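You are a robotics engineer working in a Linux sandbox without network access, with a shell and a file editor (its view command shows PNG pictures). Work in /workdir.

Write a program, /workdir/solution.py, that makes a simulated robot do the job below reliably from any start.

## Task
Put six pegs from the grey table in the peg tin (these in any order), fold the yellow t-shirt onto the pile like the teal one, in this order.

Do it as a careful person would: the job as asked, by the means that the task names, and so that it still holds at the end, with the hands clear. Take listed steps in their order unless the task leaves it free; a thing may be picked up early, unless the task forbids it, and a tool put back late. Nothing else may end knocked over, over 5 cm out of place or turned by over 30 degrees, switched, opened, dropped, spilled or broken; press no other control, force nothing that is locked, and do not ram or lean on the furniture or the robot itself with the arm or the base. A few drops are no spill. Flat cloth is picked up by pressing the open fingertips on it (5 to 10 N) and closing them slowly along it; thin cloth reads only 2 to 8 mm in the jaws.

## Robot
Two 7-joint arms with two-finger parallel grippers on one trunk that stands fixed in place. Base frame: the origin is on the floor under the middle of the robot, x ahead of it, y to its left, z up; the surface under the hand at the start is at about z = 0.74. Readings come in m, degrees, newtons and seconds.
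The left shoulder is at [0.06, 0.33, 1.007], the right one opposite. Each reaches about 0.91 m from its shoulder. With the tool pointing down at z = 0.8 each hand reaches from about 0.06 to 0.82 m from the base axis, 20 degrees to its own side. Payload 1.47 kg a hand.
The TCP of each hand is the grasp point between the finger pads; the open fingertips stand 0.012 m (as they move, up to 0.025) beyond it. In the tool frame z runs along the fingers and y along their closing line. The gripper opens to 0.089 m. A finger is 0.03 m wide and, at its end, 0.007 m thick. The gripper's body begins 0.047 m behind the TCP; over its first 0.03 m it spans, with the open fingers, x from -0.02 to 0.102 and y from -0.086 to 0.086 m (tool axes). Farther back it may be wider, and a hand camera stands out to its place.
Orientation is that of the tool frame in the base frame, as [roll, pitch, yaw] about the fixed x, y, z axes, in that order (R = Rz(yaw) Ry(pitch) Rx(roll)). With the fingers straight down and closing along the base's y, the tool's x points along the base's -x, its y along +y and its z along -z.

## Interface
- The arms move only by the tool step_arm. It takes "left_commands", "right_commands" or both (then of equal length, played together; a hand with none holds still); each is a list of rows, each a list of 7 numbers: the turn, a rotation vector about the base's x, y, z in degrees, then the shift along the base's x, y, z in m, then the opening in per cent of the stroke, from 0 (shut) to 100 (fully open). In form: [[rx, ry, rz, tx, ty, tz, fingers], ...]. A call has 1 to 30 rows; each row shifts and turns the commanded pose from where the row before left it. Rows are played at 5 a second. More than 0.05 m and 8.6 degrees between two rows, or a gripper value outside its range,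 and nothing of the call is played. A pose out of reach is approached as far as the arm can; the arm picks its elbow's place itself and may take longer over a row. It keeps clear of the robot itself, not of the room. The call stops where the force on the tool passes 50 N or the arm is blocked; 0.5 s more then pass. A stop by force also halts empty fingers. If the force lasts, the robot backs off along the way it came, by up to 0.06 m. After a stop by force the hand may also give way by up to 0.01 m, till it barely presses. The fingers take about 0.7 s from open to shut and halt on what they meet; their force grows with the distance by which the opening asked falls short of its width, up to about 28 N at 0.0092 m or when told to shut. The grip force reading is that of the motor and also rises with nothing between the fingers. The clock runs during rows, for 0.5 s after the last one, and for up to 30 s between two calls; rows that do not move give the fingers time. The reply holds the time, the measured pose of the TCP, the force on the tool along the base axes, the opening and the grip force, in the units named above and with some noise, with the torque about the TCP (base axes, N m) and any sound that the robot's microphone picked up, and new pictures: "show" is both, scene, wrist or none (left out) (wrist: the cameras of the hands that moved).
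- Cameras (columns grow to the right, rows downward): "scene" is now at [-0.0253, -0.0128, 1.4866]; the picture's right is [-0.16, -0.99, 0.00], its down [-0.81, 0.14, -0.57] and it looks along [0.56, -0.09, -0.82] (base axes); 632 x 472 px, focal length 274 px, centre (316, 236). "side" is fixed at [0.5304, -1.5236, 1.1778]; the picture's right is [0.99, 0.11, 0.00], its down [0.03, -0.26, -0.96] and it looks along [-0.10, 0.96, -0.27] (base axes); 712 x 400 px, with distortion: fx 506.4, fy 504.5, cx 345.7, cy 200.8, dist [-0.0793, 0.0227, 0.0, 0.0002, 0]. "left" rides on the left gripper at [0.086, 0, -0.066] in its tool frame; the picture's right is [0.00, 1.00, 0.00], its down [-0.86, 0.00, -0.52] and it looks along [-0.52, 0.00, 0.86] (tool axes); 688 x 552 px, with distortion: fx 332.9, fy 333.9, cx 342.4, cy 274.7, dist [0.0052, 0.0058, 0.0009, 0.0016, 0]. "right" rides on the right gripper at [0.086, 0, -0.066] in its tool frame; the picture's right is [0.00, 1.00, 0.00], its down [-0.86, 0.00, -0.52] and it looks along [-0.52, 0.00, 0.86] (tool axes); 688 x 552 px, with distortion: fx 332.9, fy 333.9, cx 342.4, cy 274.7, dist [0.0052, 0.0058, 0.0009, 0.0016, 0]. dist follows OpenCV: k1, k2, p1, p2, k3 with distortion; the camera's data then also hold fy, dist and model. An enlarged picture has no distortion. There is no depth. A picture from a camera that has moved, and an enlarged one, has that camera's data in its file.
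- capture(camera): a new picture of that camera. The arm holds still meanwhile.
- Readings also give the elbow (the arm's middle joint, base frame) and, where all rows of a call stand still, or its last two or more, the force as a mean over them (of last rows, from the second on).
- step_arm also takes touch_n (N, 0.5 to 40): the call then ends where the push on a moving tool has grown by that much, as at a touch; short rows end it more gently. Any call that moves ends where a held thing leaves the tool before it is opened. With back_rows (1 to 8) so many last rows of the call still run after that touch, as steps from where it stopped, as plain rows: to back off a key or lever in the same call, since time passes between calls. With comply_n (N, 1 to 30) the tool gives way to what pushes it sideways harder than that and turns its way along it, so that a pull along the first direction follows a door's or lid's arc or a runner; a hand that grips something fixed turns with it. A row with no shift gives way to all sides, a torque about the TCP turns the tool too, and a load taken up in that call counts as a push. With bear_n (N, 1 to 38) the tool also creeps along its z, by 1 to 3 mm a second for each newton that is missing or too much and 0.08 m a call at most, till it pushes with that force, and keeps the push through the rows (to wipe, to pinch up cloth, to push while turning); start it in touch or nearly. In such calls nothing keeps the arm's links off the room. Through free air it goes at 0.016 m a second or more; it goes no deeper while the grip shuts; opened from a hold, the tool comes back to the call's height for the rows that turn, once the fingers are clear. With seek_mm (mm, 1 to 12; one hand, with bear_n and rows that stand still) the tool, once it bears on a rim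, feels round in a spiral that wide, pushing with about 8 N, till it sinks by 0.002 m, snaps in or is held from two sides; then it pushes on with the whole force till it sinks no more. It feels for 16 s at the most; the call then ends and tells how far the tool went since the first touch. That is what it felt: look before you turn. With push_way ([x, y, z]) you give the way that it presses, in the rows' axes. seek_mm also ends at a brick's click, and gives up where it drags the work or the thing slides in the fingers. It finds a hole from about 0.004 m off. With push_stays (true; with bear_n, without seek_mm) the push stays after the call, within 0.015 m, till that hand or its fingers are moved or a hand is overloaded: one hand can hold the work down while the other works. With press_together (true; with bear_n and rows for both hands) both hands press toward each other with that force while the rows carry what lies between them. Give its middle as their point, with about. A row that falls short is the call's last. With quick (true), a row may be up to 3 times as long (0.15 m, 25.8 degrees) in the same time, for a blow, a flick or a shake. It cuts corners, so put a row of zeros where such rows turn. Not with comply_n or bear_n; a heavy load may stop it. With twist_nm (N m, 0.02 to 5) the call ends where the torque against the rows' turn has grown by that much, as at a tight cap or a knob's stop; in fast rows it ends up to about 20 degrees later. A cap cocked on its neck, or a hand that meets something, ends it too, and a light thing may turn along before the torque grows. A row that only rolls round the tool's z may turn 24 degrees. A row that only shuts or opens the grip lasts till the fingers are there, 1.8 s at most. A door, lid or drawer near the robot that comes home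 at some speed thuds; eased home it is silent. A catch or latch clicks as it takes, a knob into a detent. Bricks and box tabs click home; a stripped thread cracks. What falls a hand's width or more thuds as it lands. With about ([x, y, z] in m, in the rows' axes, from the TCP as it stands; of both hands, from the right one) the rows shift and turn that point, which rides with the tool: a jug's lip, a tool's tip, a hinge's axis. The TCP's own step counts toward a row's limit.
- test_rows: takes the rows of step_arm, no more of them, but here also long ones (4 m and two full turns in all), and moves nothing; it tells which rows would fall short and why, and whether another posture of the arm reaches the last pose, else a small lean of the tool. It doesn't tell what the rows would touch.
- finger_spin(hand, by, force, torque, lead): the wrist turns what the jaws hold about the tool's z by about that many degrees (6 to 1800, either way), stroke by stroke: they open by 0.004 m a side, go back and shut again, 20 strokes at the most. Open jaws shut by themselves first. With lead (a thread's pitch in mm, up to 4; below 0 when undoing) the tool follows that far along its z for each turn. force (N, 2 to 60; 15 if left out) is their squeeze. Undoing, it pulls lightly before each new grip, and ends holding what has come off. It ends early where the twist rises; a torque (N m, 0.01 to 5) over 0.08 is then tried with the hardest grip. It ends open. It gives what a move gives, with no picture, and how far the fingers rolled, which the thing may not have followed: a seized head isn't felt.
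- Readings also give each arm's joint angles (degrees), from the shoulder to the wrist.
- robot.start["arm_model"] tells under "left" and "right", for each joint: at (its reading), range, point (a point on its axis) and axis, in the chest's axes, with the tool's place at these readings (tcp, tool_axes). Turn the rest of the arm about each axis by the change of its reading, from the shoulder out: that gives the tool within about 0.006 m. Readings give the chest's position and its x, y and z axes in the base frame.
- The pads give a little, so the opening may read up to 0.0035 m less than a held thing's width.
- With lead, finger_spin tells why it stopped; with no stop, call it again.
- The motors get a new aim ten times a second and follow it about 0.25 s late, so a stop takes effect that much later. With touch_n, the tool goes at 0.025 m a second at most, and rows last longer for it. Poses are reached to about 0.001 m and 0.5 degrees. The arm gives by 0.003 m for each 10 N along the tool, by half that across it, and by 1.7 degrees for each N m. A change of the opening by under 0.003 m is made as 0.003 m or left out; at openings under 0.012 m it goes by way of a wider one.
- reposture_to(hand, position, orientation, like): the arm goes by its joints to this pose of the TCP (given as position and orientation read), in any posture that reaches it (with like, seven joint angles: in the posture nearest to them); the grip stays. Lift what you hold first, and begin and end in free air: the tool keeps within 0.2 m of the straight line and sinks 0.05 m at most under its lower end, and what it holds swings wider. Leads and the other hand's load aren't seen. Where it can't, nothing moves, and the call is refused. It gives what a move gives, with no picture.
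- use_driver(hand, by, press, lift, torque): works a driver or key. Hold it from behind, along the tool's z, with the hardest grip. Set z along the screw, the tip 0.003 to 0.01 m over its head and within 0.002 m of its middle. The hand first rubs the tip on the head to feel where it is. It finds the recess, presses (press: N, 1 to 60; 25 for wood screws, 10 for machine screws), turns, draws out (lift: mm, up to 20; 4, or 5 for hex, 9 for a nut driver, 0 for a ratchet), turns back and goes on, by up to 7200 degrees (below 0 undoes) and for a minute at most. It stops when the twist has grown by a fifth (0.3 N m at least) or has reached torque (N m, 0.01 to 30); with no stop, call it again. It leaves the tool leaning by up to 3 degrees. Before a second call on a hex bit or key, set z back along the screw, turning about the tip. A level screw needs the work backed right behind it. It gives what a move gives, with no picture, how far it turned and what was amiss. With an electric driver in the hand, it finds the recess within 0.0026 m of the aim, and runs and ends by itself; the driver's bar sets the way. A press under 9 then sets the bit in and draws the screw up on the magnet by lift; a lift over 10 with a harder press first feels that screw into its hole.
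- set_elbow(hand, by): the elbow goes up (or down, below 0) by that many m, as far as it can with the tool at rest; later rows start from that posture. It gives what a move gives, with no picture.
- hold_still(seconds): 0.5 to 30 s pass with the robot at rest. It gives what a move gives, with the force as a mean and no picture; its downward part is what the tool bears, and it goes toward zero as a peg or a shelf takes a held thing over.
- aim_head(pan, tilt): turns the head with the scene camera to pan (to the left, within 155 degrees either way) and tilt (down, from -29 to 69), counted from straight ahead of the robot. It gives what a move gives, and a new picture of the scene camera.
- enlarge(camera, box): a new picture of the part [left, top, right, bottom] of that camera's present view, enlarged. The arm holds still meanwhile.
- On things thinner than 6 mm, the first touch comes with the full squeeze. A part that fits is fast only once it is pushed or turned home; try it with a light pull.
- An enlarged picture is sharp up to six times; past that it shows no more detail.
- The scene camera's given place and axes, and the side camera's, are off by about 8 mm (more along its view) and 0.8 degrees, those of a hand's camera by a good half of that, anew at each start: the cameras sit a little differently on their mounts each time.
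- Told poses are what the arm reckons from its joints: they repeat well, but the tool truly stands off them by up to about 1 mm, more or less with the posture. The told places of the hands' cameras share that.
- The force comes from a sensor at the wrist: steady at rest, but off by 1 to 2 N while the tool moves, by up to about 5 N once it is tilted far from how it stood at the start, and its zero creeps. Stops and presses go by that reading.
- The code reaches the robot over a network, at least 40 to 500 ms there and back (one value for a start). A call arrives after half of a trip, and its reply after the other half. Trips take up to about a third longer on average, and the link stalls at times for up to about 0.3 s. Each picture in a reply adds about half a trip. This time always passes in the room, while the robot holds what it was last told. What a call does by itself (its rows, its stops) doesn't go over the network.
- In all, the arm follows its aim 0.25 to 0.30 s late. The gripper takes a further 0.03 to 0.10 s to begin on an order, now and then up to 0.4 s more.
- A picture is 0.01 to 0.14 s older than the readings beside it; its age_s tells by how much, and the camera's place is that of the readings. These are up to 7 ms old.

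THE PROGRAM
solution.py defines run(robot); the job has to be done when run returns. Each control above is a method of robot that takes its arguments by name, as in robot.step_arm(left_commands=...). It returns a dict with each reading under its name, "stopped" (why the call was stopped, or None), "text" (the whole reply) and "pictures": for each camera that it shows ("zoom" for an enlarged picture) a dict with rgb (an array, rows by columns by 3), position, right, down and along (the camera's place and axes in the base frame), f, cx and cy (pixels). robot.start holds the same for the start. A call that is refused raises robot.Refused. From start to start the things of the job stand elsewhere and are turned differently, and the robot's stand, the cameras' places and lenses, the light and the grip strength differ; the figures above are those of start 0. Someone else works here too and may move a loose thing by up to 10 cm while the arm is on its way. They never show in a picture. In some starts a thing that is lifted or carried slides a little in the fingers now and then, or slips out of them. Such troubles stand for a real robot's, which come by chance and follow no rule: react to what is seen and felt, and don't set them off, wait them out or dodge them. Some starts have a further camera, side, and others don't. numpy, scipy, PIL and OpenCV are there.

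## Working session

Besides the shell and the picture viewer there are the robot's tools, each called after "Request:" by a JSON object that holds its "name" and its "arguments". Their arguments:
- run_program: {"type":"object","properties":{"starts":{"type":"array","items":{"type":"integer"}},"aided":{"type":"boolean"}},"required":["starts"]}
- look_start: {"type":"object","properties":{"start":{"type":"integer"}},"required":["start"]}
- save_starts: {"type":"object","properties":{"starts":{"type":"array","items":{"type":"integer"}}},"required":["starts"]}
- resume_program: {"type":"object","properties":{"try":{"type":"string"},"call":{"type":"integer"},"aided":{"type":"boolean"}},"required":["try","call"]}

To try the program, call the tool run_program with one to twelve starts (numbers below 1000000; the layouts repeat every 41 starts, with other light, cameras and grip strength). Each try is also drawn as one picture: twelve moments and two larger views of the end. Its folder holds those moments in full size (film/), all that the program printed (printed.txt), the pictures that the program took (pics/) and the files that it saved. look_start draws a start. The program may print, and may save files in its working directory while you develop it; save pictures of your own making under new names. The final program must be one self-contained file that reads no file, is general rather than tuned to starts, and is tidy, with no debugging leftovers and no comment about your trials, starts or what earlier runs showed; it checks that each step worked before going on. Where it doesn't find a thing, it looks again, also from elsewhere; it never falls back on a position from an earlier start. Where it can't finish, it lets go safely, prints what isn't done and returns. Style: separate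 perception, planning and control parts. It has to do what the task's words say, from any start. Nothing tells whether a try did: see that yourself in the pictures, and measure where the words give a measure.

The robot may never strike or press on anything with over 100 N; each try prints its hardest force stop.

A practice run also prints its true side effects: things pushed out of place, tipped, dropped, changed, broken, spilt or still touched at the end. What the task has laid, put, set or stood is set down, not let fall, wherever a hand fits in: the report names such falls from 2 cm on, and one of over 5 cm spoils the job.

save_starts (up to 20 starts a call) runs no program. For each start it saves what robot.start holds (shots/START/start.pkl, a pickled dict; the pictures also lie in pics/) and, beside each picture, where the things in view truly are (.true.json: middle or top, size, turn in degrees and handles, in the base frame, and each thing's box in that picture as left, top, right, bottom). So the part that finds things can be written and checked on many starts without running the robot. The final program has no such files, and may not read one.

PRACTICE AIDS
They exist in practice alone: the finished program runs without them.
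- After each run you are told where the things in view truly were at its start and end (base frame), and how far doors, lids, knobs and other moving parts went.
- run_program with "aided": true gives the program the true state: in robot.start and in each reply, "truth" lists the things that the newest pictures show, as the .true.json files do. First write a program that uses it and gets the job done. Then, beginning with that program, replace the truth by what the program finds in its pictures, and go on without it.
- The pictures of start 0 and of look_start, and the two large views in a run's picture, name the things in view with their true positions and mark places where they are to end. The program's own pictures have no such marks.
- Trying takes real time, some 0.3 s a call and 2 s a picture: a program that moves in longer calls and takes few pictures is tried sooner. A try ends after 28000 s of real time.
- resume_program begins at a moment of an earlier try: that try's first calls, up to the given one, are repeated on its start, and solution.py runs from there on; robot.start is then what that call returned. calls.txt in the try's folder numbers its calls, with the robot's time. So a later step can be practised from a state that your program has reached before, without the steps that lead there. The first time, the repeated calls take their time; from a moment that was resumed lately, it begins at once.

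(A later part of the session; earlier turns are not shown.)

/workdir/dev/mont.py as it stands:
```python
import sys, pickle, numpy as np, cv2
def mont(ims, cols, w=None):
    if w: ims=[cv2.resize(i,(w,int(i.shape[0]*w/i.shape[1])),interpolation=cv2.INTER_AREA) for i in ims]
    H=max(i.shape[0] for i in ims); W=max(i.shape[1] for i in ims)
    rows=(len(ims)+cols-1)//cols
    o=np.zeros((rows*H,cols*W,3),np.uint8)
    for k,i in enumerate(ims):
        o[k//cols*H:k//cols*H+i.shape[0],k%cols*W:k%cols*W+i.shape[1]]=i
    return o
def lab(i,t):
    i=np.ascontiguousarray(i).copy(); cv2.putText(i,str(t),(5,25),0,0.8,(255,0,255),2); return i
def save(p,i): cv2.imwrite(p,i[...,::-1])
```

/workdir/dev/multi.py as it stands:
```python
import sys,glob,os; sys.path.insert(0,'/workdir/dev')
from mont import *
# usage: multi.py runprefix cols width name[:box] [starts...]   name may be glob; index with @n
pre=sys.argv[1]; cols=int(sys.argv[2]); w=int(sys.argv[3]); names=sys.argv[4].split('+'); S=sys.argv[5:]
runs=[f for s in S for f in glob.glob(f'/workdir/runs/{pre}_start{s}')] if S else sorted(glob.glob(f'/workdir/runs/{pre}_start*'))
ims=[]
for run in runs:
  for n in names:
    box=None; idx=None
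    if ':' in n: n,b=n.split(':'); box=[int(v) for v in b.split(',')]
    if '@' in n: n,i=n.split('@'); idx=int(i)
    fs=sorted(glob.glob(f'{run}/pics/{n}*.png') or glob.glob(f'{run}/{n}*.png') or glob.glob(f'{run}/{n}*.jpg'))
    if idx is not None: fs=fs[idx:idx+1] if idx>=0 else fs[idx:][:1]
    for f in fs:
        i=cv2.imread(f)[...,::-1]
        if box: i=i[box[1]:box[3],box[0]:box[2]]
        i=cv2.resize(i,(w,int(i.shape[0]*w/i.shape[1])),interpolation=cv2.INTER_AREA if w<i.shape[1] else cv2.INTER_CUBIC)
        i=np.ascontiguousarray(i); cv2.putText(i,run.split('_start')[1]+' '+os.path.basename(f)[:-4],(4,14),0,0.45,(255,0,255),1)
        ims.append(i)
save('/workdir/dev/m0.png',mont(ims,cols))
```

Request:
{"name": "run_program", "arguments": {"starts": [17,20,22,38,12,8,37,7,6,21,14,18], "aided": true}}

```text
start 17: the program ran to its end; ended at 53 s after 36 calls; force stops 0; side effects: none; picture: runs/010_start17/film.png
truly, at the start (base frame, m): peg middle [0.414, -0.478, 0.748], turned 164.0 degrees; peg tin top [0.726, 0.335, 0.744], turned 120.0 degrees; peg middle [0.462, 0.277, 0.748], turned -38.0 degrees; peg middle [0.405, -0.64, 0.748], turned 66.0 degrees; peg middle [0.469, -0.251, 0.748], turned 15.0 degrees; peg middle [0.46, 0.449, 0.748], turned -131.0 degrees; peg middle [0.663, 0.477, 0.748], turned -17.0 degrees; yellow t-shirt middle [0.576, -0.055, 0.742], its own corners (two of the hem, then the upper outer ends) [[0.344, 0.112, 0.742], [0.345, -0.221, 0.742], [0.691, -0.307, 0.743], [0.691, 0.198, 0.743]], the middle of its top edge [0.779, -0.055, 0.742], 100% lying open
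truly, at the end (base frame, m): peg middle [0.414, -0.478, 0.748], turned 164.0 degrees; peg tin top [0.726, 0.335, 0.744], turned 120.0 degrees; peg middle [0.462, 0.277, 0.748], turned -38.0 degrees; peg middle [0.405, -0.64, 0.748], turned 66.0 degrees; peg middle [0.469, -0.251, 0.748], turned 15.0 degrees; peg middle [0.46, 0.449, 0.748], turned -131.0 degrees; peg middle [0.663, 0.477, 0.748], turned -17.0 degrees; yellow t-shirt middle [0.576, -0.055, 0.742], its own corners (two of the hem, then the upper outer ends) [[0.344, 0.112, 0.742], [0.345, -0.221, 0.742], [0.691, -0.307, 0.743], [0.691, 0.198, 0.743]], the middle of its top edge [0.779, -0.055, 0.742], 100% lying open; fudge box middle [0.485, -0.76, 0.75], turned -8.0 degrees; folded teal t-shirt middle [0.643, -0.473, 0.771], turned -95.0 degrees
truly, parts that move: blue mailer left inner wall turns from 90 (shut) to 0 (open) degrees: 0 at the start, 0 to 0 on the way, 0 at the end; blue mailer left outer wall turns from 90 (shut) to 0 (open) degrees: -0 at the start, -0 to -0 on the way, -0 at the end; blue mailer left front ear turns from 90 (shut) to 0 (open) degrees: -0 at the start, -0 to -0 on the way, -0 at the end; blue mailer left back ear turns from 90 (shut) to 0 (open) degrees: 0 at the start, 0 to 0 on the way, 0 at the end; blue mailer left lid wing turns from 90 (shut) to 0 (open) degrees: 0 at the start, 0 to 0 on the way, 0 at the end

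start 20: the program ran to its end; ended at 57 s after 36 calls; force stops 0; side effects: none; picture: runs/010_start20/film.png
truly, at the start (base frame, m): peg middle [0.526, -0.192, 0.748], turned 18.0 degrees; peg tin top [0.754, 0.421, 0.744], turned -96.0 degrees; peg middle [0.56, 0.506, 0.748], turned 149.0 degrees; peg middle [0.614, -0.529, 0.748], turned 104.0 degrees; peg middle [0.546, -0.453, 0.748], turned -116.0 degrees; peg middle [0.745, 0.559, 0.748], turned -168.0 degrees; peg middle [0.604, 0.422, 0.748], turned -5.0 degrees; yellow t-shirt middle [0.676, 0.045, 0.742], its own corners (two of the hem, then the upper outer ends) [[0.445, 0.212, 0.742], [0.445, -0.121, 0.742], [0.791, -0.207, 0.743], [0.791, 0.297, 0.743]], the middle of its top edge [0.879, 0.045, 0.742], 100% lying open
truly, at the end (base frame, m): peg middle [0.526, -0.192, 0.748], turned 18.0 degrees; peg tin top [0.754, 0.421, 0.744], turned -96.0 degrees; peg middle [0.56, 0.506, 0.748], turned 149.0 degrees; peg middle [0.614, -0.529, 0.748], turned 104.0 degrees; peg middle [0.546, -0.453, 0.748], turned -116.0 degrees; peg middle [0.745, 0.559, 0.748], turned -168.0 degrees; peg middle [0.604, 0.422, 0.748], turned -5.0 degrees; yellow t-shirt middle [0.676, 0.045, 0.742], its own corners (two of the hem, then the upper outer ends) [[0.445, 0.212, 0.742], [0.445, -0.121, 0.742], [0.791, -0.207, 0.743], [0.791, 0.297, 0.743]], the middle of its top edge [0.879, 0.045, 0.742], 100% lying open; fudge box middle [0.585, -0.66, 0.75], turned -8.0 degrees
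truly, parts that move: blue mailer left inner wall turns from 90 (shut) to 0 (open) degrees: 0 at the start, 0 to 0 on the way, 0 at the end; blue mailer left wall top turns from 90 (shut) to 0 (open) degrees: 0 at the start, 0 to 0 on the way, 0 at the end; blue mailer left outer wall turns from 90 (shut) to 0 (open) degrees: -0 at the start, -0 to -0 on the way, -0 at the end; blue mailer left back ear turns from 90 (shut) to 0 (open) degrees: 0 at the start, 0 to 0 on the way, 0 at the end; blue mailer left front ear turns from 90 (shut) to 0 (open) degrees: -0 at the start, -0 to -0 on the way, -0 at the end

start 22: the program ran to its end; ended at 64 s after 34 calls; force stops 0; side effects: none; picture: runs/010_start22/film.png
truly, at the start (base frame, m): peg middle [0.474, -0.295, 0.748], turned -95.0 degrees; peg tin top [0.765, 0.52, 0.744], turned -8.0 degrees; peg middle [0.531, 0.602, 0.748], turned -127.0 degrees; peg middle [0.606, 0.421, 0.748], turned -141.0 degrees; peg middle [0.491, 0.369, 0.748], turned -151.0 degrees; peg middle [0.486, -0.493, 0.748], turned -118.0 degrees; peg middle [0.563, -0.169, 0.748], turned -37.0 degrees; yellow t-shirt middle [0.676, 0.095, 0.742], its own corners (two of the hem, then the upper outer ends) [[0.445, 0.262, 0.742], [0.445, -0.071, 0.742], [0.791, -0.157, 0.743], [0.791, 0.347, 0.743]], the middle of its top edge [0.879, 0.095, 0.742], 100% lying open
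truly, at the end (base frame, m): peg middle [0.474, -0.295, 0.748], turned -95.0 degrees; peg tin top [0.765, 0.52, 0.744], turned -8.0 degrees; peg middle [0.531, 0.602, 0.748], turned -127.0 degrees; peg middle [0.606, 0.421, 0.748], turned -141.0 degrees; peg middle [0.491, 0.369, 0.748], turned -151.0 degrees; peg middle [0.486, -0.493, 0.748], turned -118.0 degrees; peg middle [0.563, -0.169, 0.748], turned -37.0 degrees; yellow t-shirt middle [0.676, 0.095, 0.742], its own corners (two of the hem, then the upper outer ends) [[0.445, 0.262, 0.742], [0.445, -0.071, 0.742], [0.791, -0.157, 0.743], [0.791, 0.347, 0.743]], the middle of its top edge [0.879, 0.095, 0.742], 100% lying open; fudge box middle [0.585, -0.61, 0.75], turned -8.0 degrees
truly, parts that move: blue mailer left inner wall turns from 90 (shut) to 0 (open) degrees: 0 at the start, 0 to 0 on the way, 0 at the end; blue mailer left wall top turns from 90 (shut) to 0 (open) degrees: 0 at the start, 0 to 0 on the way, 0 at the end; blue mailer left front ear turns from 90 (shut) to 0 (open) degrees: -0 at the start, -0 to -0 on the way, -0 at the end; blue mailer left outer wall turns from 90 (shut) to 0 (open) degrees: -0 at the start, -0 to -0 on the way, -0 at the end; blue mailer left back ear turns from 90 (shut) to 0 (open) degrees: 0 at the start, 0 to 0 on the way, 0 at the end

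start 38: the program ran to its end; ended at 65 s after 36 calls; force stops 0; side effects: none; picture: runs/010_start38/film.png
truly, at the start (base frame, m): peg middle [0.675, 0.363, 0.748], turned -71.0 degrees; peg tin top [0.859, 0.384, 0.744], turned 87.0 degrees; peg middle [0.482, 0.456, 0.748], turned -5.0 degrees; peg middle [0.431, -0.635, 0.748], turned 85.0 degrees; peg middle [0.513, -0.468, 0.748], turned -103.0 degrees; peg middle [0.53, 0.188, 0.748], turned 170.0 degrees; peg middle [0.491, -0.35, 0.748], turned 94.0 degrees; yellow t-shirt middle [0.652, -0.039, 0.742], its own corners (two of the hem, then the upper outer ends) [[0.424, 0.133, 0.742], [0.417, -0.2, 0.742], [0.761, -0.294, 0.743], [0.772, 0.211, 0.743]], the middle of its top edge [0.855, -0.043, 0.742], 100% lying open
truly, at the end (base frame, m): peg middle [0.675, 0.363, 0.748], turned -71.0 degrees; peg tin top [0.859, 0.384, 0.744], turned 87.0 degrees; peg middle [0.482, 0.456, 0.748], turned -5.0 degrees; peg middle [0.431, -0.635, 0.748], turned 85.0 degrees; peg middle [0.513, -0.468, 0.748], turned -103.0 degrees; peg middle [0.53, 0.188, 0.748], turned 170.0 degrees; peg middle [0.491, -0.35, 0.748], turned 94.0 degrees; yellow t-shirt middle [0.652, -0.039, 0.742], its own corners (two of the hem, then the upper outer ends) [[0.424, 0.133, 0.742], [0.417, -0.2, 0.742], [0.761, -0.294, 0.743], [0.772, 0.211, 0.743]], the middle of its top edge [0.855, -0.043, 0.742], 100% lying open; fudge box middle [0.535, -0.76, 0.75], turned -8.0 degrees
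truly, parts that move: blue mailer left inner wall turns from 90 (shut) to 0 (open) degrees: 0 at the start, 0 to 0 on the way, 0 at the end; blue mailer left wall top turns from 90 (shut) to 0 (open) degrees: 0 at the start, 0 to 0 on the way, 0 at the end; blue mailer left outer wall turns from 90 (shut) to 0 (open) degrees: -0 at the start, -0 to -0 on the way, -0 at the end; blue mailer left back ear turns from 90 (shut) to 0 (open) degrees: 0 at the start, 0 to 0 on the way, 0 at the end

start 12: the program ran to its end; ended at 66 s after 34 calls; force stops 0; side effects: none; picture: runs/010_start12/film.png
truly, at the start (base frame, m): peg middle [0.579, 0.355, 0.748], turned -133.0 degrees; peg middle [0.445, 0.264, 0.748], turned 103.0 degrees; peg middle [0.562, -0.468, 0.748], turned -13.0 degrees; peg middle [0.514, -0.579, 0.748], turned -104.0 degrees; peg middle [0.567, -0.371, 0.748], turned -38.0 degrees; peg middle [0.589, 0.141, 0.748], turned 90.0 degrees; yellow t-shirt middle [0.676, -0.105, 0.742], its own corners (two of the hem, then the upper outer ends) [[0.445, 0.062, 0.742], [0.445, -0.271, 0.742], [0.791, -0.357, 0.743], [0.791, 0.148, 0.743]], the middle of its top edge [0.879, -0.105, 0.742], 100% lying open; peg tin middle [0.737, 0.338, 0.765], turned -13.0 degrees
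truly, at the end (base frame, m): peg middle [0.579, 0.355, 0.748], turned -133.0 degrees; peg tin top [0.737, 0.338, 0.744], turned -13.0 degrees; peg middle [0.445, 0.264, 0.748], turned 103.0 degrees; peg middle [0.562, -0.468, 0.748], turned -13.0 degrees; peg middle [0.514, -0.579, 0.748], turned -104.0 degrees; peg middle [0.567, -0.371, 0.748], turned -38.0 degrees; peg middle [0.589, 0.141, 0.748], turned 90.0 degrees; yellow t-shirt middle [0.676, -0.105, 0.742], its own corners (two of the hem, then the upper outer ends) [[0.445, 0.062, 0.742], [0.445, -0.271, 0.742], [0.791, -0.357, 0.743], [0.791, 0.148, 0.743]], the middle of its top edge [0.879, -0.105, 0.742], 100% lying open
truly, parts that move: blue mailer left inner wall turns from 90 (shut) to 0 (open) degrees: 0 at the start, 0 to 0 on the way, 0 at the end

start 8: the program ran to its end; ended at 78 s after 36 calls; force stops 0; side effects: none; picture: runs/010_start8/film.png
truly, at the start (base frame, m): peg middle [0.515, -0.426, 0.748], turned 80.0 degrees; peg tin top [0.63, 0.27, 0.744], turned -90.0 degrees; peg middle [0.445, -0.502, 0.748], turned -127.0 degrees; peg middle [0.462, 0.37, 0.748], turned -126.0 degrees; peg middle [0.455, 0.22, 0.748], turned 143.0 degrees; peg middle [0.88, 0.201, 0.748], turned 31.0 degrees; peg middle [0.514, -0.698, 0.748], turned 87.0 degrees; yellow t-shirt middle [0.626, -0.105, 0.742], its own corners (two of the hem, then the upper outer ends) [[0.395, 0.062, 0.742], [0.395, -0.271, 0.742], [0.741, -0.357, 0.743], [0.741, 0.148, 0.743]], the middle of its top edge [0.829, -0.105, 0.742], 100% lying open; peg tin middle [0.63, 0.27, 0.765], turned -90.0 degrees
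truly, at the end (base frame, m): peg middle [0.515, -0.426, 0.748], turned 80.0 degrees; peg tin top [0.63, 0.27, 0.744], turned -90.0 degrees; peg middle [0.445, -0.502, 0.748], turned -127.0 degrees; peg middle [0.462, 0.37, 0.748], turned -126.0 degrees; peg middle [0.455, 0.22, 0.748], turned 143.0 degrees; peg middle [0.88, 0.201, 0.748], turned 31.0 degrees; peg middle [0.514, -0.698, 0.748], turned 87.0 degrees; yellow t-shirt middle [0.626, -0.105, 0.742], its own corners (two of the hem, then the upper outer ends) [[0.395, 0.062, 0.742], [0.395, -0.271, 0.742], [0.741, -0.357, 0.743], [0.741, 0.148, 0.743]], the middle of its top edge [0.829, -0.105, 0.742], 100% lying open
truly, parts that move: blue mailer left inner wall turns from 90 (shut) to 0 (open) degrees: 0 at the start, 0 to 0 on the way, 0 at the end; blue mailer left wall top turns from 90 (shut) to 0 (open) degrees: 0 at the start, 0 to 0 on the way, 0 at the end; blue mailer left outer wall turns from 90 (shut) to 0 (open) degrees: -0 at the start, -0 to -0 on the way, -0 at the end; blue mailer left front ear turns from 90 (shut) to 0 (open) degrees: -0 at the start, -0 to -0 on the way, -0 at the end; blue mailer left back ear turns from 90 (shut) to 0 (open) degrees: 0 at the start, 0 to 0 on the way, 0 at the end; blue mailer left lid wing turns from 90 (shut) to 0 (open) degrees: 0 at the start, 0 to 0 on the way, 0 at the end

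start 37: the program ran to its end; ended at 71 s after 37 calls; force stops 0; side effects: none; picture: runs/010_start37/film.png
truly, at the start (base frame, m): peg middle [0.772, 0.375, 0.748], turned 86.0 degrees; peg tin top [0.935, 0.37, 0.744], turned -103.0 degrees; peg middle [0.652, 0.273, 0.748], turned -7.0 degrees; peg middle [0.414, -0.31, 0.748], turned 69.0 degrees; peg middle [0.594, 0.364, 0.748], turned 161.0 degrees; peg middle [0.51, -0.338, 0.748], turned 83.0 degrees; peg middle [0.487, -0.458, 0.748], turned 90.0 degrees; yellow t-shirt middle [0.626, -0.005, 0.742], its own corners (two of the hem, then the upper outer ends) [[0.394, 0.162, 0.742], [0.395, -0.171, 0.742], [0.741, -0.257, 0.743], [0.741, 0.248, 0.743]], the middle of its top edge [0.829, -0.005, 0.742], 100% lying open
truly, at the end (base frame, m): peg middle [0.772, 0.375, 0.748], turned 86.0 degrees; peg tin top [0.935, 0.37, 0.744], turned -103.0 degrees; peg middle [0.652, 0.273, 0.748], turned -7.0 degrees; peg middle [0.414, -0.31, 0.748], turned 69.0 degrees; peg middle [0.594, 0.364, 0.748], turned 161.0 degrees; peg middle [0.51, -0.338, 0.748], turned 83.0 degrees; peg middle [0.487, -0.458, 0.748], turned 90.0 degrees; yellow t-shirt middle [0.626, -0.005, 0.742], its own corners (two of the hem, then the upper outer ends) [[0.394, 0.162, 0.742], [0.395, -0.171, 0.742], [0.741, -0.257, 0.743], [0.741, 0.248, 0.743]], the middle of its top edge [0.829, -0.005, 0.742], 100% lying open; fudge box middle [0.535, -0.71, 0.75], turned -8.0 degrees
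truly, parts that move: blue mailer left inner wall turns from 90 (shut) to 0 (open) degrees: 0 at the start, 0 to 0 on the way, 0 at the end; blue mailer left wall top turns from 90 (shut) to 0 (open) degrees: 0 at the start, 0 to 0 on the way, 0 at the end

start 7: the program ran to its end; ended at 71 s after 36 calls; force stops 0; side effects: none; picture: runs/010_start7/film.png
truly, at the start (base frame, m): peg middle [0.378, 0.086, 0.748], turned -6.0 degrees; peg tin top [0.54, 0.298, 0.744], turned -84.0 degrees; peg middle [0.366, 0.398, 0.748], turned -54.0 degrees; peg middle [0.446, -0.593, 0.748], turned 125.0 degrees; peg middle [0.346, -0.618, 0.748], turned 170.0 degrees; peg middle [0.579, -0.683, 0.748], turned 153.0 degrees; peg middle [0.411, 0.277, 0.748], turned -113.0 degrees; yellow t-shirt middle [0.526, -0.105, 0.742], its own corners (two of the hem, then the upper outer ends) [[0.295, 0.062, 0.742], [0.295, -0.271, 0.742], [0.641, -0.357, 0.743], [0.641, 0.147, 0.743]], the middle of its top edge [0.729, -0.105, 0.742], 100% lying open; peg tin middle [0.54, 0.298, 0.765], turned -84.0 degrees; folded teal t-shirt middle [0.655, -0.491, 0.771], turned -100.0 degrees; folded blue t-shirt middle [0.665, -0.494, 0.75], turned -102.0 degrees
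truly, at the end (base frame, m): peg middle [0.378, 0.086, 0.748], turned -6.0 degrees; peg tin top [0.54, 0.298, 0.744], turned -84.0 degrees; peg middle [0.366, 0.398, 0.748], turned -54.0 degrees; peg middle [0.446, -0.593, 0.748], turned 125.0 degrees; peg middle [0.346, -0.618, 0.748], turned 170.0 degrees; peg middle [0.579, -0.683, 0.748], turned 153.0 degrees; peg middle [0.411, 0.277, 0.748], turned -113.0 degrees; yellow t-shirt middle [0.526, -0.105, 0.742], its own corners (two of the hem, then the upper outer ends) [[0.295, 0.062, 0.742], [0.295, -0.271, 0.742], [0.641, -0.357, 0.743], [0.641, 0.147, 0.743]], the middle of its top edge [0.729, -0.105, 0.742], 100% lying open; fudge box middle [0.435, -0.81, 0.75], turned -8.0 degrees
truly, parts that move: blue mailer left inner wall turns from 90 (shut) to 0 (open) degrees: 0 at the start, 0 to 0 on the way, 0 at the end; blue mailer left outer wall turns from 90 (shut) to 0 (open) degrees: -0 at the start, -0 to -0 on the way, -0 at the end; blue mailer left front ear turns from 90 (shut) to 0 (open) degrees: -0 at the start, -0 to -0 on the way, -0 at the end; blue mailer left back ear turns from 90 (shut) to 0 (open) degrees: 0 at the start, 0 to 0 on the way, 0 at the end; blue mailer left lid wing turns from 90 (shut) to 0 (open) degrees: 0 at the start, 0 to 0 on the way, 0 at the end

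start 6: the program ran to its end; ended at 67 s after 36 calls; force stops 0; side effects: none; picture: runs/010_start6/film.png
truly, at the start (base frame, m): peg middle [0.527, -0.485, 0.748], turned 89.0 degrees; peg tin top [0.63, 0.47, 0.744], turned -90.0 degrees; peg middle [0.839, 0.331, 0.748], turned -147.0 degrees; peg middle [0.46, -0.504, 0.748], turned 48.0 degrees; peg middle [0.465, 0.397, 0.748], turned 23.0 degrees; peg middle [0.462, 0.588, 0.748], turned -137.0 degrees; peg middle [0.73, -0.468, 0.748], turned 159.0 degrees; yellow t-shirt middle [0.631, 0.114, 0.742], its own corners (two of the hem, then the upper outer ends) [[0.403, 0.285, 0.742], [0.396, -0.048, 0.742], [0.741, -0.141, 0.743], [0.751, 0.364, 0.743]], the middle of its top edge [0.834, 0.11, 0.742], 100% lying open; folded teal t-shirt middle [0.723, -0.291, 0.771], turned -95.0 degrees; peg tin middle [0.63, 0.47, 0.765], turned -90.0 degrees; folded blue t-shirt middle [0.733, -0.292, 0.75], turned -97.0 degrees
truly, at the end (base frame, m): peg middle [0.527, -0.485, 0.748], turned 89.0 degrees; peg tin top [0.63, 0.47, 0.744], turned -90.0 degrees; peg middle [0.839, 0.331, 0.748], turned -147.0 degrees; peg middle [0.46, -0.504, 0.748], turned 48.0 degrees; peg middle [0.465, 0.397, 0.748], turned 23.0 degrees; peg middle [0.462, 0.588, 0.748], turned -137.0 degrees; peg middle [0.73, -0.468, 0.748], turned 159.0 degrees; yellow t-shirt middle [0.631, 0.114, 0.742], its own corners (two of the hem, then the upper outer ends) [[0.403, 0.285, 0.742], [0.396, -0.048, 0.742], [0.741, -0.141, 0.743], [0.751, 0.364, 0.743]], the middle of its top edge [0.834, 0.11, 0.742], 100% lying open; fudge box middle [0.535, -0.61, 0.75], turned -8.0 degrees; blue mailer left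 inner wall middle [0.53, -0.743, 0.741], turned to 0.0 degrees (shut 90.0, open 0.0); blue mailer left front ear middle [0.444, -0.826, 0.741], turned to -0.0 degrees (shut 90.0, open 0.0); blue mailer left wall top middle [0.53, -0.778, 0.741], turned to 0.0 degrees (shut 90.0, open 0.0); peg tin middle [0.63, 0.47, 0.765], turned -90.0 degrees
truly, parts that move: blue mailer left inner wall turns from 90 (shut) to 0 (open) degrees: 0 at the start, 0 to 0 on the way, 0 at the end; blue mailer left front ear turns from 90 (shut) to 0 (open) degrees: -0 at the start, -0 to -0 on the way, -0 at the end; blue mailer left wall top turns from 90 (shut) to 0 (open) degrees: 0 at the start, 0 to 0 on the way, 0 at the end; blue mailer left outer wall turns from 90 (shut) to 0 (open) degrees: -0 at the start, -0 to -0 on the way, -0 at the end; blue mailer left back ear turns from 90 (shut) to 0 (open) degrees: 0 at the start, 0 to 0 on the way, 0 at the end; blue mailer left lid wing turns from 90 (shut) to 0 (open) degrees: 0 at the start, 0 to 0 on the way, 0 at the end

start 21: the program ran to its end; ended at 59 s after 37 calls; force stops 0; side effects: none; picture: runs/010_start21/film.png
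truly, at the start (base frame, m): peg middle [0.312, -0.175, 0.748], turned -88.0 degrees; peg tin top [0.724, 0.584, 0.744], turned 57.0 degrees; peg middle [0.516, 0.527, 0.748], turned 16.0 degrees; peg middle [0.329, -0.379, 0.748], turned -110.0 degrees; peg middle [0.362, -0.234, 0.748], turned -88.0 degrees; peg middle [0.411, 0.439, 0.748], turned 125.0 degrees; peg middle [0.279, 0.479, 0.748], turned 101.0 degrees; yellow t-shirt middle [0.468, 0.16, 0.742], its own corners (two of the hem, then the upper outer ends) [[0.236, 0.327, 0.742], [0.237, -0.006, 0.742], [0.583, -0.092, 0.743], [0.583, 0.413, 0.743]], the middle of its top edge [0.671, 0.16, 0.742], 100% lying open; folded teal t-shirt middle [0.523, -0.259, 0.771], turned -86.0 degrees; peg tin middle [0.724, 0.584, 0.765], turned 57.0 degrees; folded blue t-shirt middle [0.535, -0.252, 0.75], turned -89.0 degrees
truly, at the end (base frame, m): peg middle [0.312, -0.175, 0.748], turned -88.0 degrees; peg tin top [0.724, 0.584, 0.744], turned 57.0 degrees; peg middle [0.516, 0.527, 0.748], turned 16.0 degrees; peg middle [0.329, -0.379, 0.748], turned -110.0 degrees; peg middle [0.362, -0.234, 0.748], turned -88.0 degrees; peg middle [0.411, 0.439, 0.748], turned 125.0 degrees; peg middle [0.279, 0.479, 0.748], turned 101.0 degrees; yellow t-shirt middle [0.468, 0.16, 0.742], its own corners (two of the hem, then the upper outer ends) [[0.236, 0.327, 0.742], [0.237, -0.006, 0.742], [0.583, -0.092, 0.743], [0.583, 0.413, 0.743]], the middle of its top edge [0.671, 0.16, 0.742], 100% lying open; fudge box middle [0.385, -0.56, 0.75], turned -8.0 degrees; blue mailer left inner wall middle [0.38, -0.693, 0.741], turned to 0.0 degrees (shut 90.0, open 0.0); blue mailer left wall top middle [0.38, -0.728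, 0.741], turned to 0.0 degrees (shut 90.0, open 0.0); blue mailer left front ear middle [0.295, -0.776, 0.741], turned to -0.0 degrees (shut 90.0, open 0.0); blue mailer left outer wall middle [0.38, -0.764, 0.741], turned to -0.0 degrees (shut 90.0, open 0.0); blue mailer left back ear middle [0.465, -0.776, 0.741], turned to 0.0 degrees (shut 90.0, open 0.0)
truly, parts that move: blue mailer left inner wall turns from 90 (shut) to 0 (open) degrees: 0 at the start, 0 to 0 on the way, 0 at the end; blue mailer left wall top turns from 90 (shut) to 0 (open) degrees: 0 at the start, 0 to 0 on the way, 0 at the end; blue mailer left outer wall turns from 90 (shut) to 0 (open) degrees: -0 at the start, -0 to -0 on the way, -0 at the end; blue mailer left front ear turns from 90 (shut) to 0 (open) degrees: -0 at the start, -0 to -0 on the way, -0 at the end; blue mailer left back ear turns from 90 (shut) to 0 (open) degrees: 0 at the start, 0 to 0 on the way, 0 at the end

start 14: the program ran to its end; ended at 55 s after 36 calls; force stops 0; side effects: none; picture: runs/010_start14/film.png
truly, at the start (base frame, m): peg middle [0.443, -0.393, 0.748], turned -139.0 degrees; peg middle [0.493, 0.343, 0.748], turned 152.0 degrees; peg middle [0.48, -0.223, 0.748], turned 14.0 degrees; peg middle [0.715, -0.594, 0.748], turned -107.0 degrees; peg middle [0.519, 0.189, 0.748], turned 17.0 degrees; peg middle [0.475, 0.473, 0.748], turned -131.0 degrees; yellow t-shirt middle [0.626, -0.005, 0.742], its own corners (two of the hem, then the upper outer ends) [[0.394, 0.162, 0.742], [0.395, -0.171, 0.742], [0.741, -0.257, 0.743], [0.741, 0.248, 0.743]], the middle of its top edge [0.829, -0.005, 0.742], 100% lying open; folded teal t-shirt middle [0.691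, -0.402, 0.771], turned -91.0 degrees; peg tin middle [0.717, 0.394, 0.765], turned -127.0 degrees; folded blue t-shirt middle [0.701, -0.401, 0.75], turned -94.0 degrees
truly, at the end (base frame, m): peg middle [0.443, -0.393, 0.748], turned -139.0 degrees; peg tin top [0.717, 0.394, 0.744], turned -127.0 degrees; peg middle [0.493, 0.343, 0.748], turned 152.0 degrees; peg middle [0.48, -0.223, 0.748], turned 14.0 degrees; peg middle [0.715, -0.594, 0.748], turned -107.0 degrees; peg middle [0.519, 0.189, 0.748], turned 17.0 degrees; peg middle [0.475, 0.473, 0.748], turned -131.0 degrees; yellow t-shirt middle [0.626, -0.005, 0.742], its own corners (two of the hem, then the upper outer ends) [[0.394, 0.162, 0.742], [0.395, -0.171, 0.742], [0.741, -0.257, 0.743], [0.741, 0.248, 0.743]], the middle of its top edge [0.829, -0.005, 0.742], 100% lying open; fudge box middle [0.535, -0.71, 0.75], turned -8.0 degrees
truly, parts that move: blue mailer left inner wall turns from 90 (shut) to 0 (open) degrees: 0 at the start, 0 to 0 on the way, 0 at the end; blue mailer left wall top turns from 90 (shut) to 0 (open) degrees: 0 at the start, 0 to 0 on the way, 0 at the end; blue mailer left lid wing turns from 90 (shut) to 0 (open) degrees: 0 at the start, 0 to 0 on the way, 0 at the end; blue mailer left back ear turns from 90 (shut) to 0 (open) degrees: 0 at the start, 0 to 0 on the way, 0 at the end; blue mailer left outer wall turns from 90 (shut) to 0 (open) degrees: -0 at the start, -0 to -0 on the way, -0 at the end

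start 18: the program ran to its end; ended at 68 s after 36 calls; force stops 0; side effects: none; picture: runs/010_start18/film.png
truly, at the start (base frame, m): peg middle [0.295, 0.455, 0.748], turned 19.0 degrees; peg tin top [0.767, 0.456, 0.744], turned 117.0 degrees; peg middle [0.589, -0.55, 0.748], turned -173.0 degrees; peg middle [0.568, 0.393, 0.748], turned -11.0 degrees; peg middle [0.557, 0.543, 0.748], turned -163.0 degrees; peg middle [0.357, -0.291, 0.748], turned 72.0 degrees; peg middle [0.469, -0.535, 0.748], turned 159.0 degrees; yellow t-shirt middle [0.476, 0.045, 0.742], its own corners (two of the hem, then the upper outer ends) [[0.245, 0.212, 0.742], [0.245, -0.121, 0.742], [0.591, -0.207, 0.743], [0.591, 0.297, 0.743]], the middle of its top edge [0.679, 0.045, 0.742], 100% lying open; folded teal t-shirt middle [0.537, -0.354, 0.771], turned -101.0 degrees; folded blue t-shirt middle [0.547, -0.356, 0.75], turned -104.0 degrees
truly, at the end (base frame, m): peg middle [0.295, 0.455, 0.748], turned 19.0 degrees; peg tin top [0.767, 0.456, 0.744], turned 117.0 degrees; peg middle [0.589, -0.55, 0.748], turned -173.0 degrees; peg middle [0.568, 0.393, 0.748], turned -11.0 degrees; peg middle [0.557, 0.543, 0.748], turned -163.0 degrees; peg middle [0.357, -0.291, 0.748], turned 72.0 degrees; peg middle [0.469, -0.535, 0.748], turned 159.0 degrees; yellow t-shirt middle [0.476, 0.045, 0.742], its own corners (two of the hem, then the upper outer ends) [[0.245, 0.212, 0.742], [0.245, -0.121, 0.742], [0.591, -0.207, 0.743], [0.591, 0.297, 0.743]], the middle of its top edge [0.679, 0.045, 0.742], 100% lying open; fudge box middle [0.385, -0.66, 0.75], turned -8.0 degrees; blue mailer left inner wall middle [0.38, -0.793, 0.741], turned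 to 0.0 degrees (shut 90.0, open 0.0); folded teal t-shirt middle [0.537, -0.354, 0.771], turned -101.0 degrees; blue mailer left wall top middle [0.38, -0.828, 0.741], turned to 0.0 degrees (shut 90.0, open 0.0); folded blue t-shirt middle [0.547, -0.356, 0.75], turned -104.0 degrees; blue mailer left outer wall middle [0.38, -0.864, 0.741], turned to -0.0 degrees (shut 90.0, open 0.0); blue mailer left front ear middle [0.294, -0.876, 0.741], turned to -0.0 degrees (shut 90.0, open 0.0)
truly, parts that move: blue mailer left inner wall turns from 90 (shut) to 0 (open) degrees: 0 at the start, 0 to 0 on the way, 0 at the end; blue mailer left wall top turns from 90 (shut) to 0 (open) degrees: 0 at the start, 0 to 0 on the way, 0 at the end; blue mailer left outer wall turns from 90 (shut) to 0 (open) degrees: -0 at the start, -0 to -0 on the way, -0 at the end; blue mailer left front ear turns from 90 (shut) to 0 (open) degrees: -0 at the start, -0 to -0 on the way, -0 at the end; blue mailer left lid wing turns from 90 (shut) to 0 (open) degrees: 0 at the start, 0 to 0 on the way, 0 at the end; blue mailer left back ear turns from 90 (shut) to 0 (open) degrees: 0 at the start, 0 to 0 on the way, 0 at the end
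```

```bash
cd /workdir; ls runs/010_start12/pics | grep png | tr '\n' ' '; grep -h "TEXT" runs/010*/log.txt | cut -c1-220; python3 dev/multi.py 010 3 500 '*scene@1:0,60,632,400' 12 20 22 6 37 8
```

```text
000_left.png 000_right.png 000_scene.png 000_side.png 002_scene.png 003_zoom.png 004_zoom.png 005_left.png 006_right.png 009_left.png 011_left.png 014_left.png 016_left.png 019_left.png 021_left.png 024_left.png 028_right.png 030_right.png 033_right.png 035_right.png 038_right.png 040_right.png 
```

View /workdir/dev/m0.png

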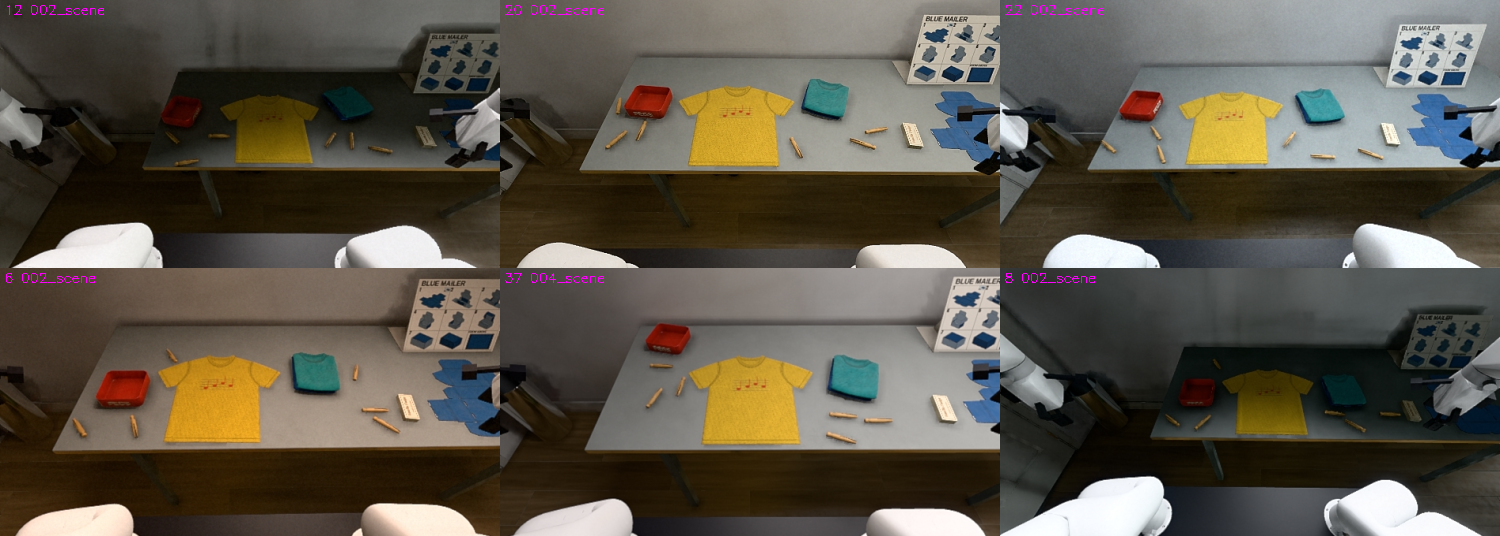

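```bash
cd /workdir; python3 dev/multi.py 010 6 290 '*left@2+*left@3+*left@4+*left@5+*left@6+*left@7+*left@8+*right@2+*right@3+*right@5+*right@6+*right@7' 8 7
```

```text
(no output)
```

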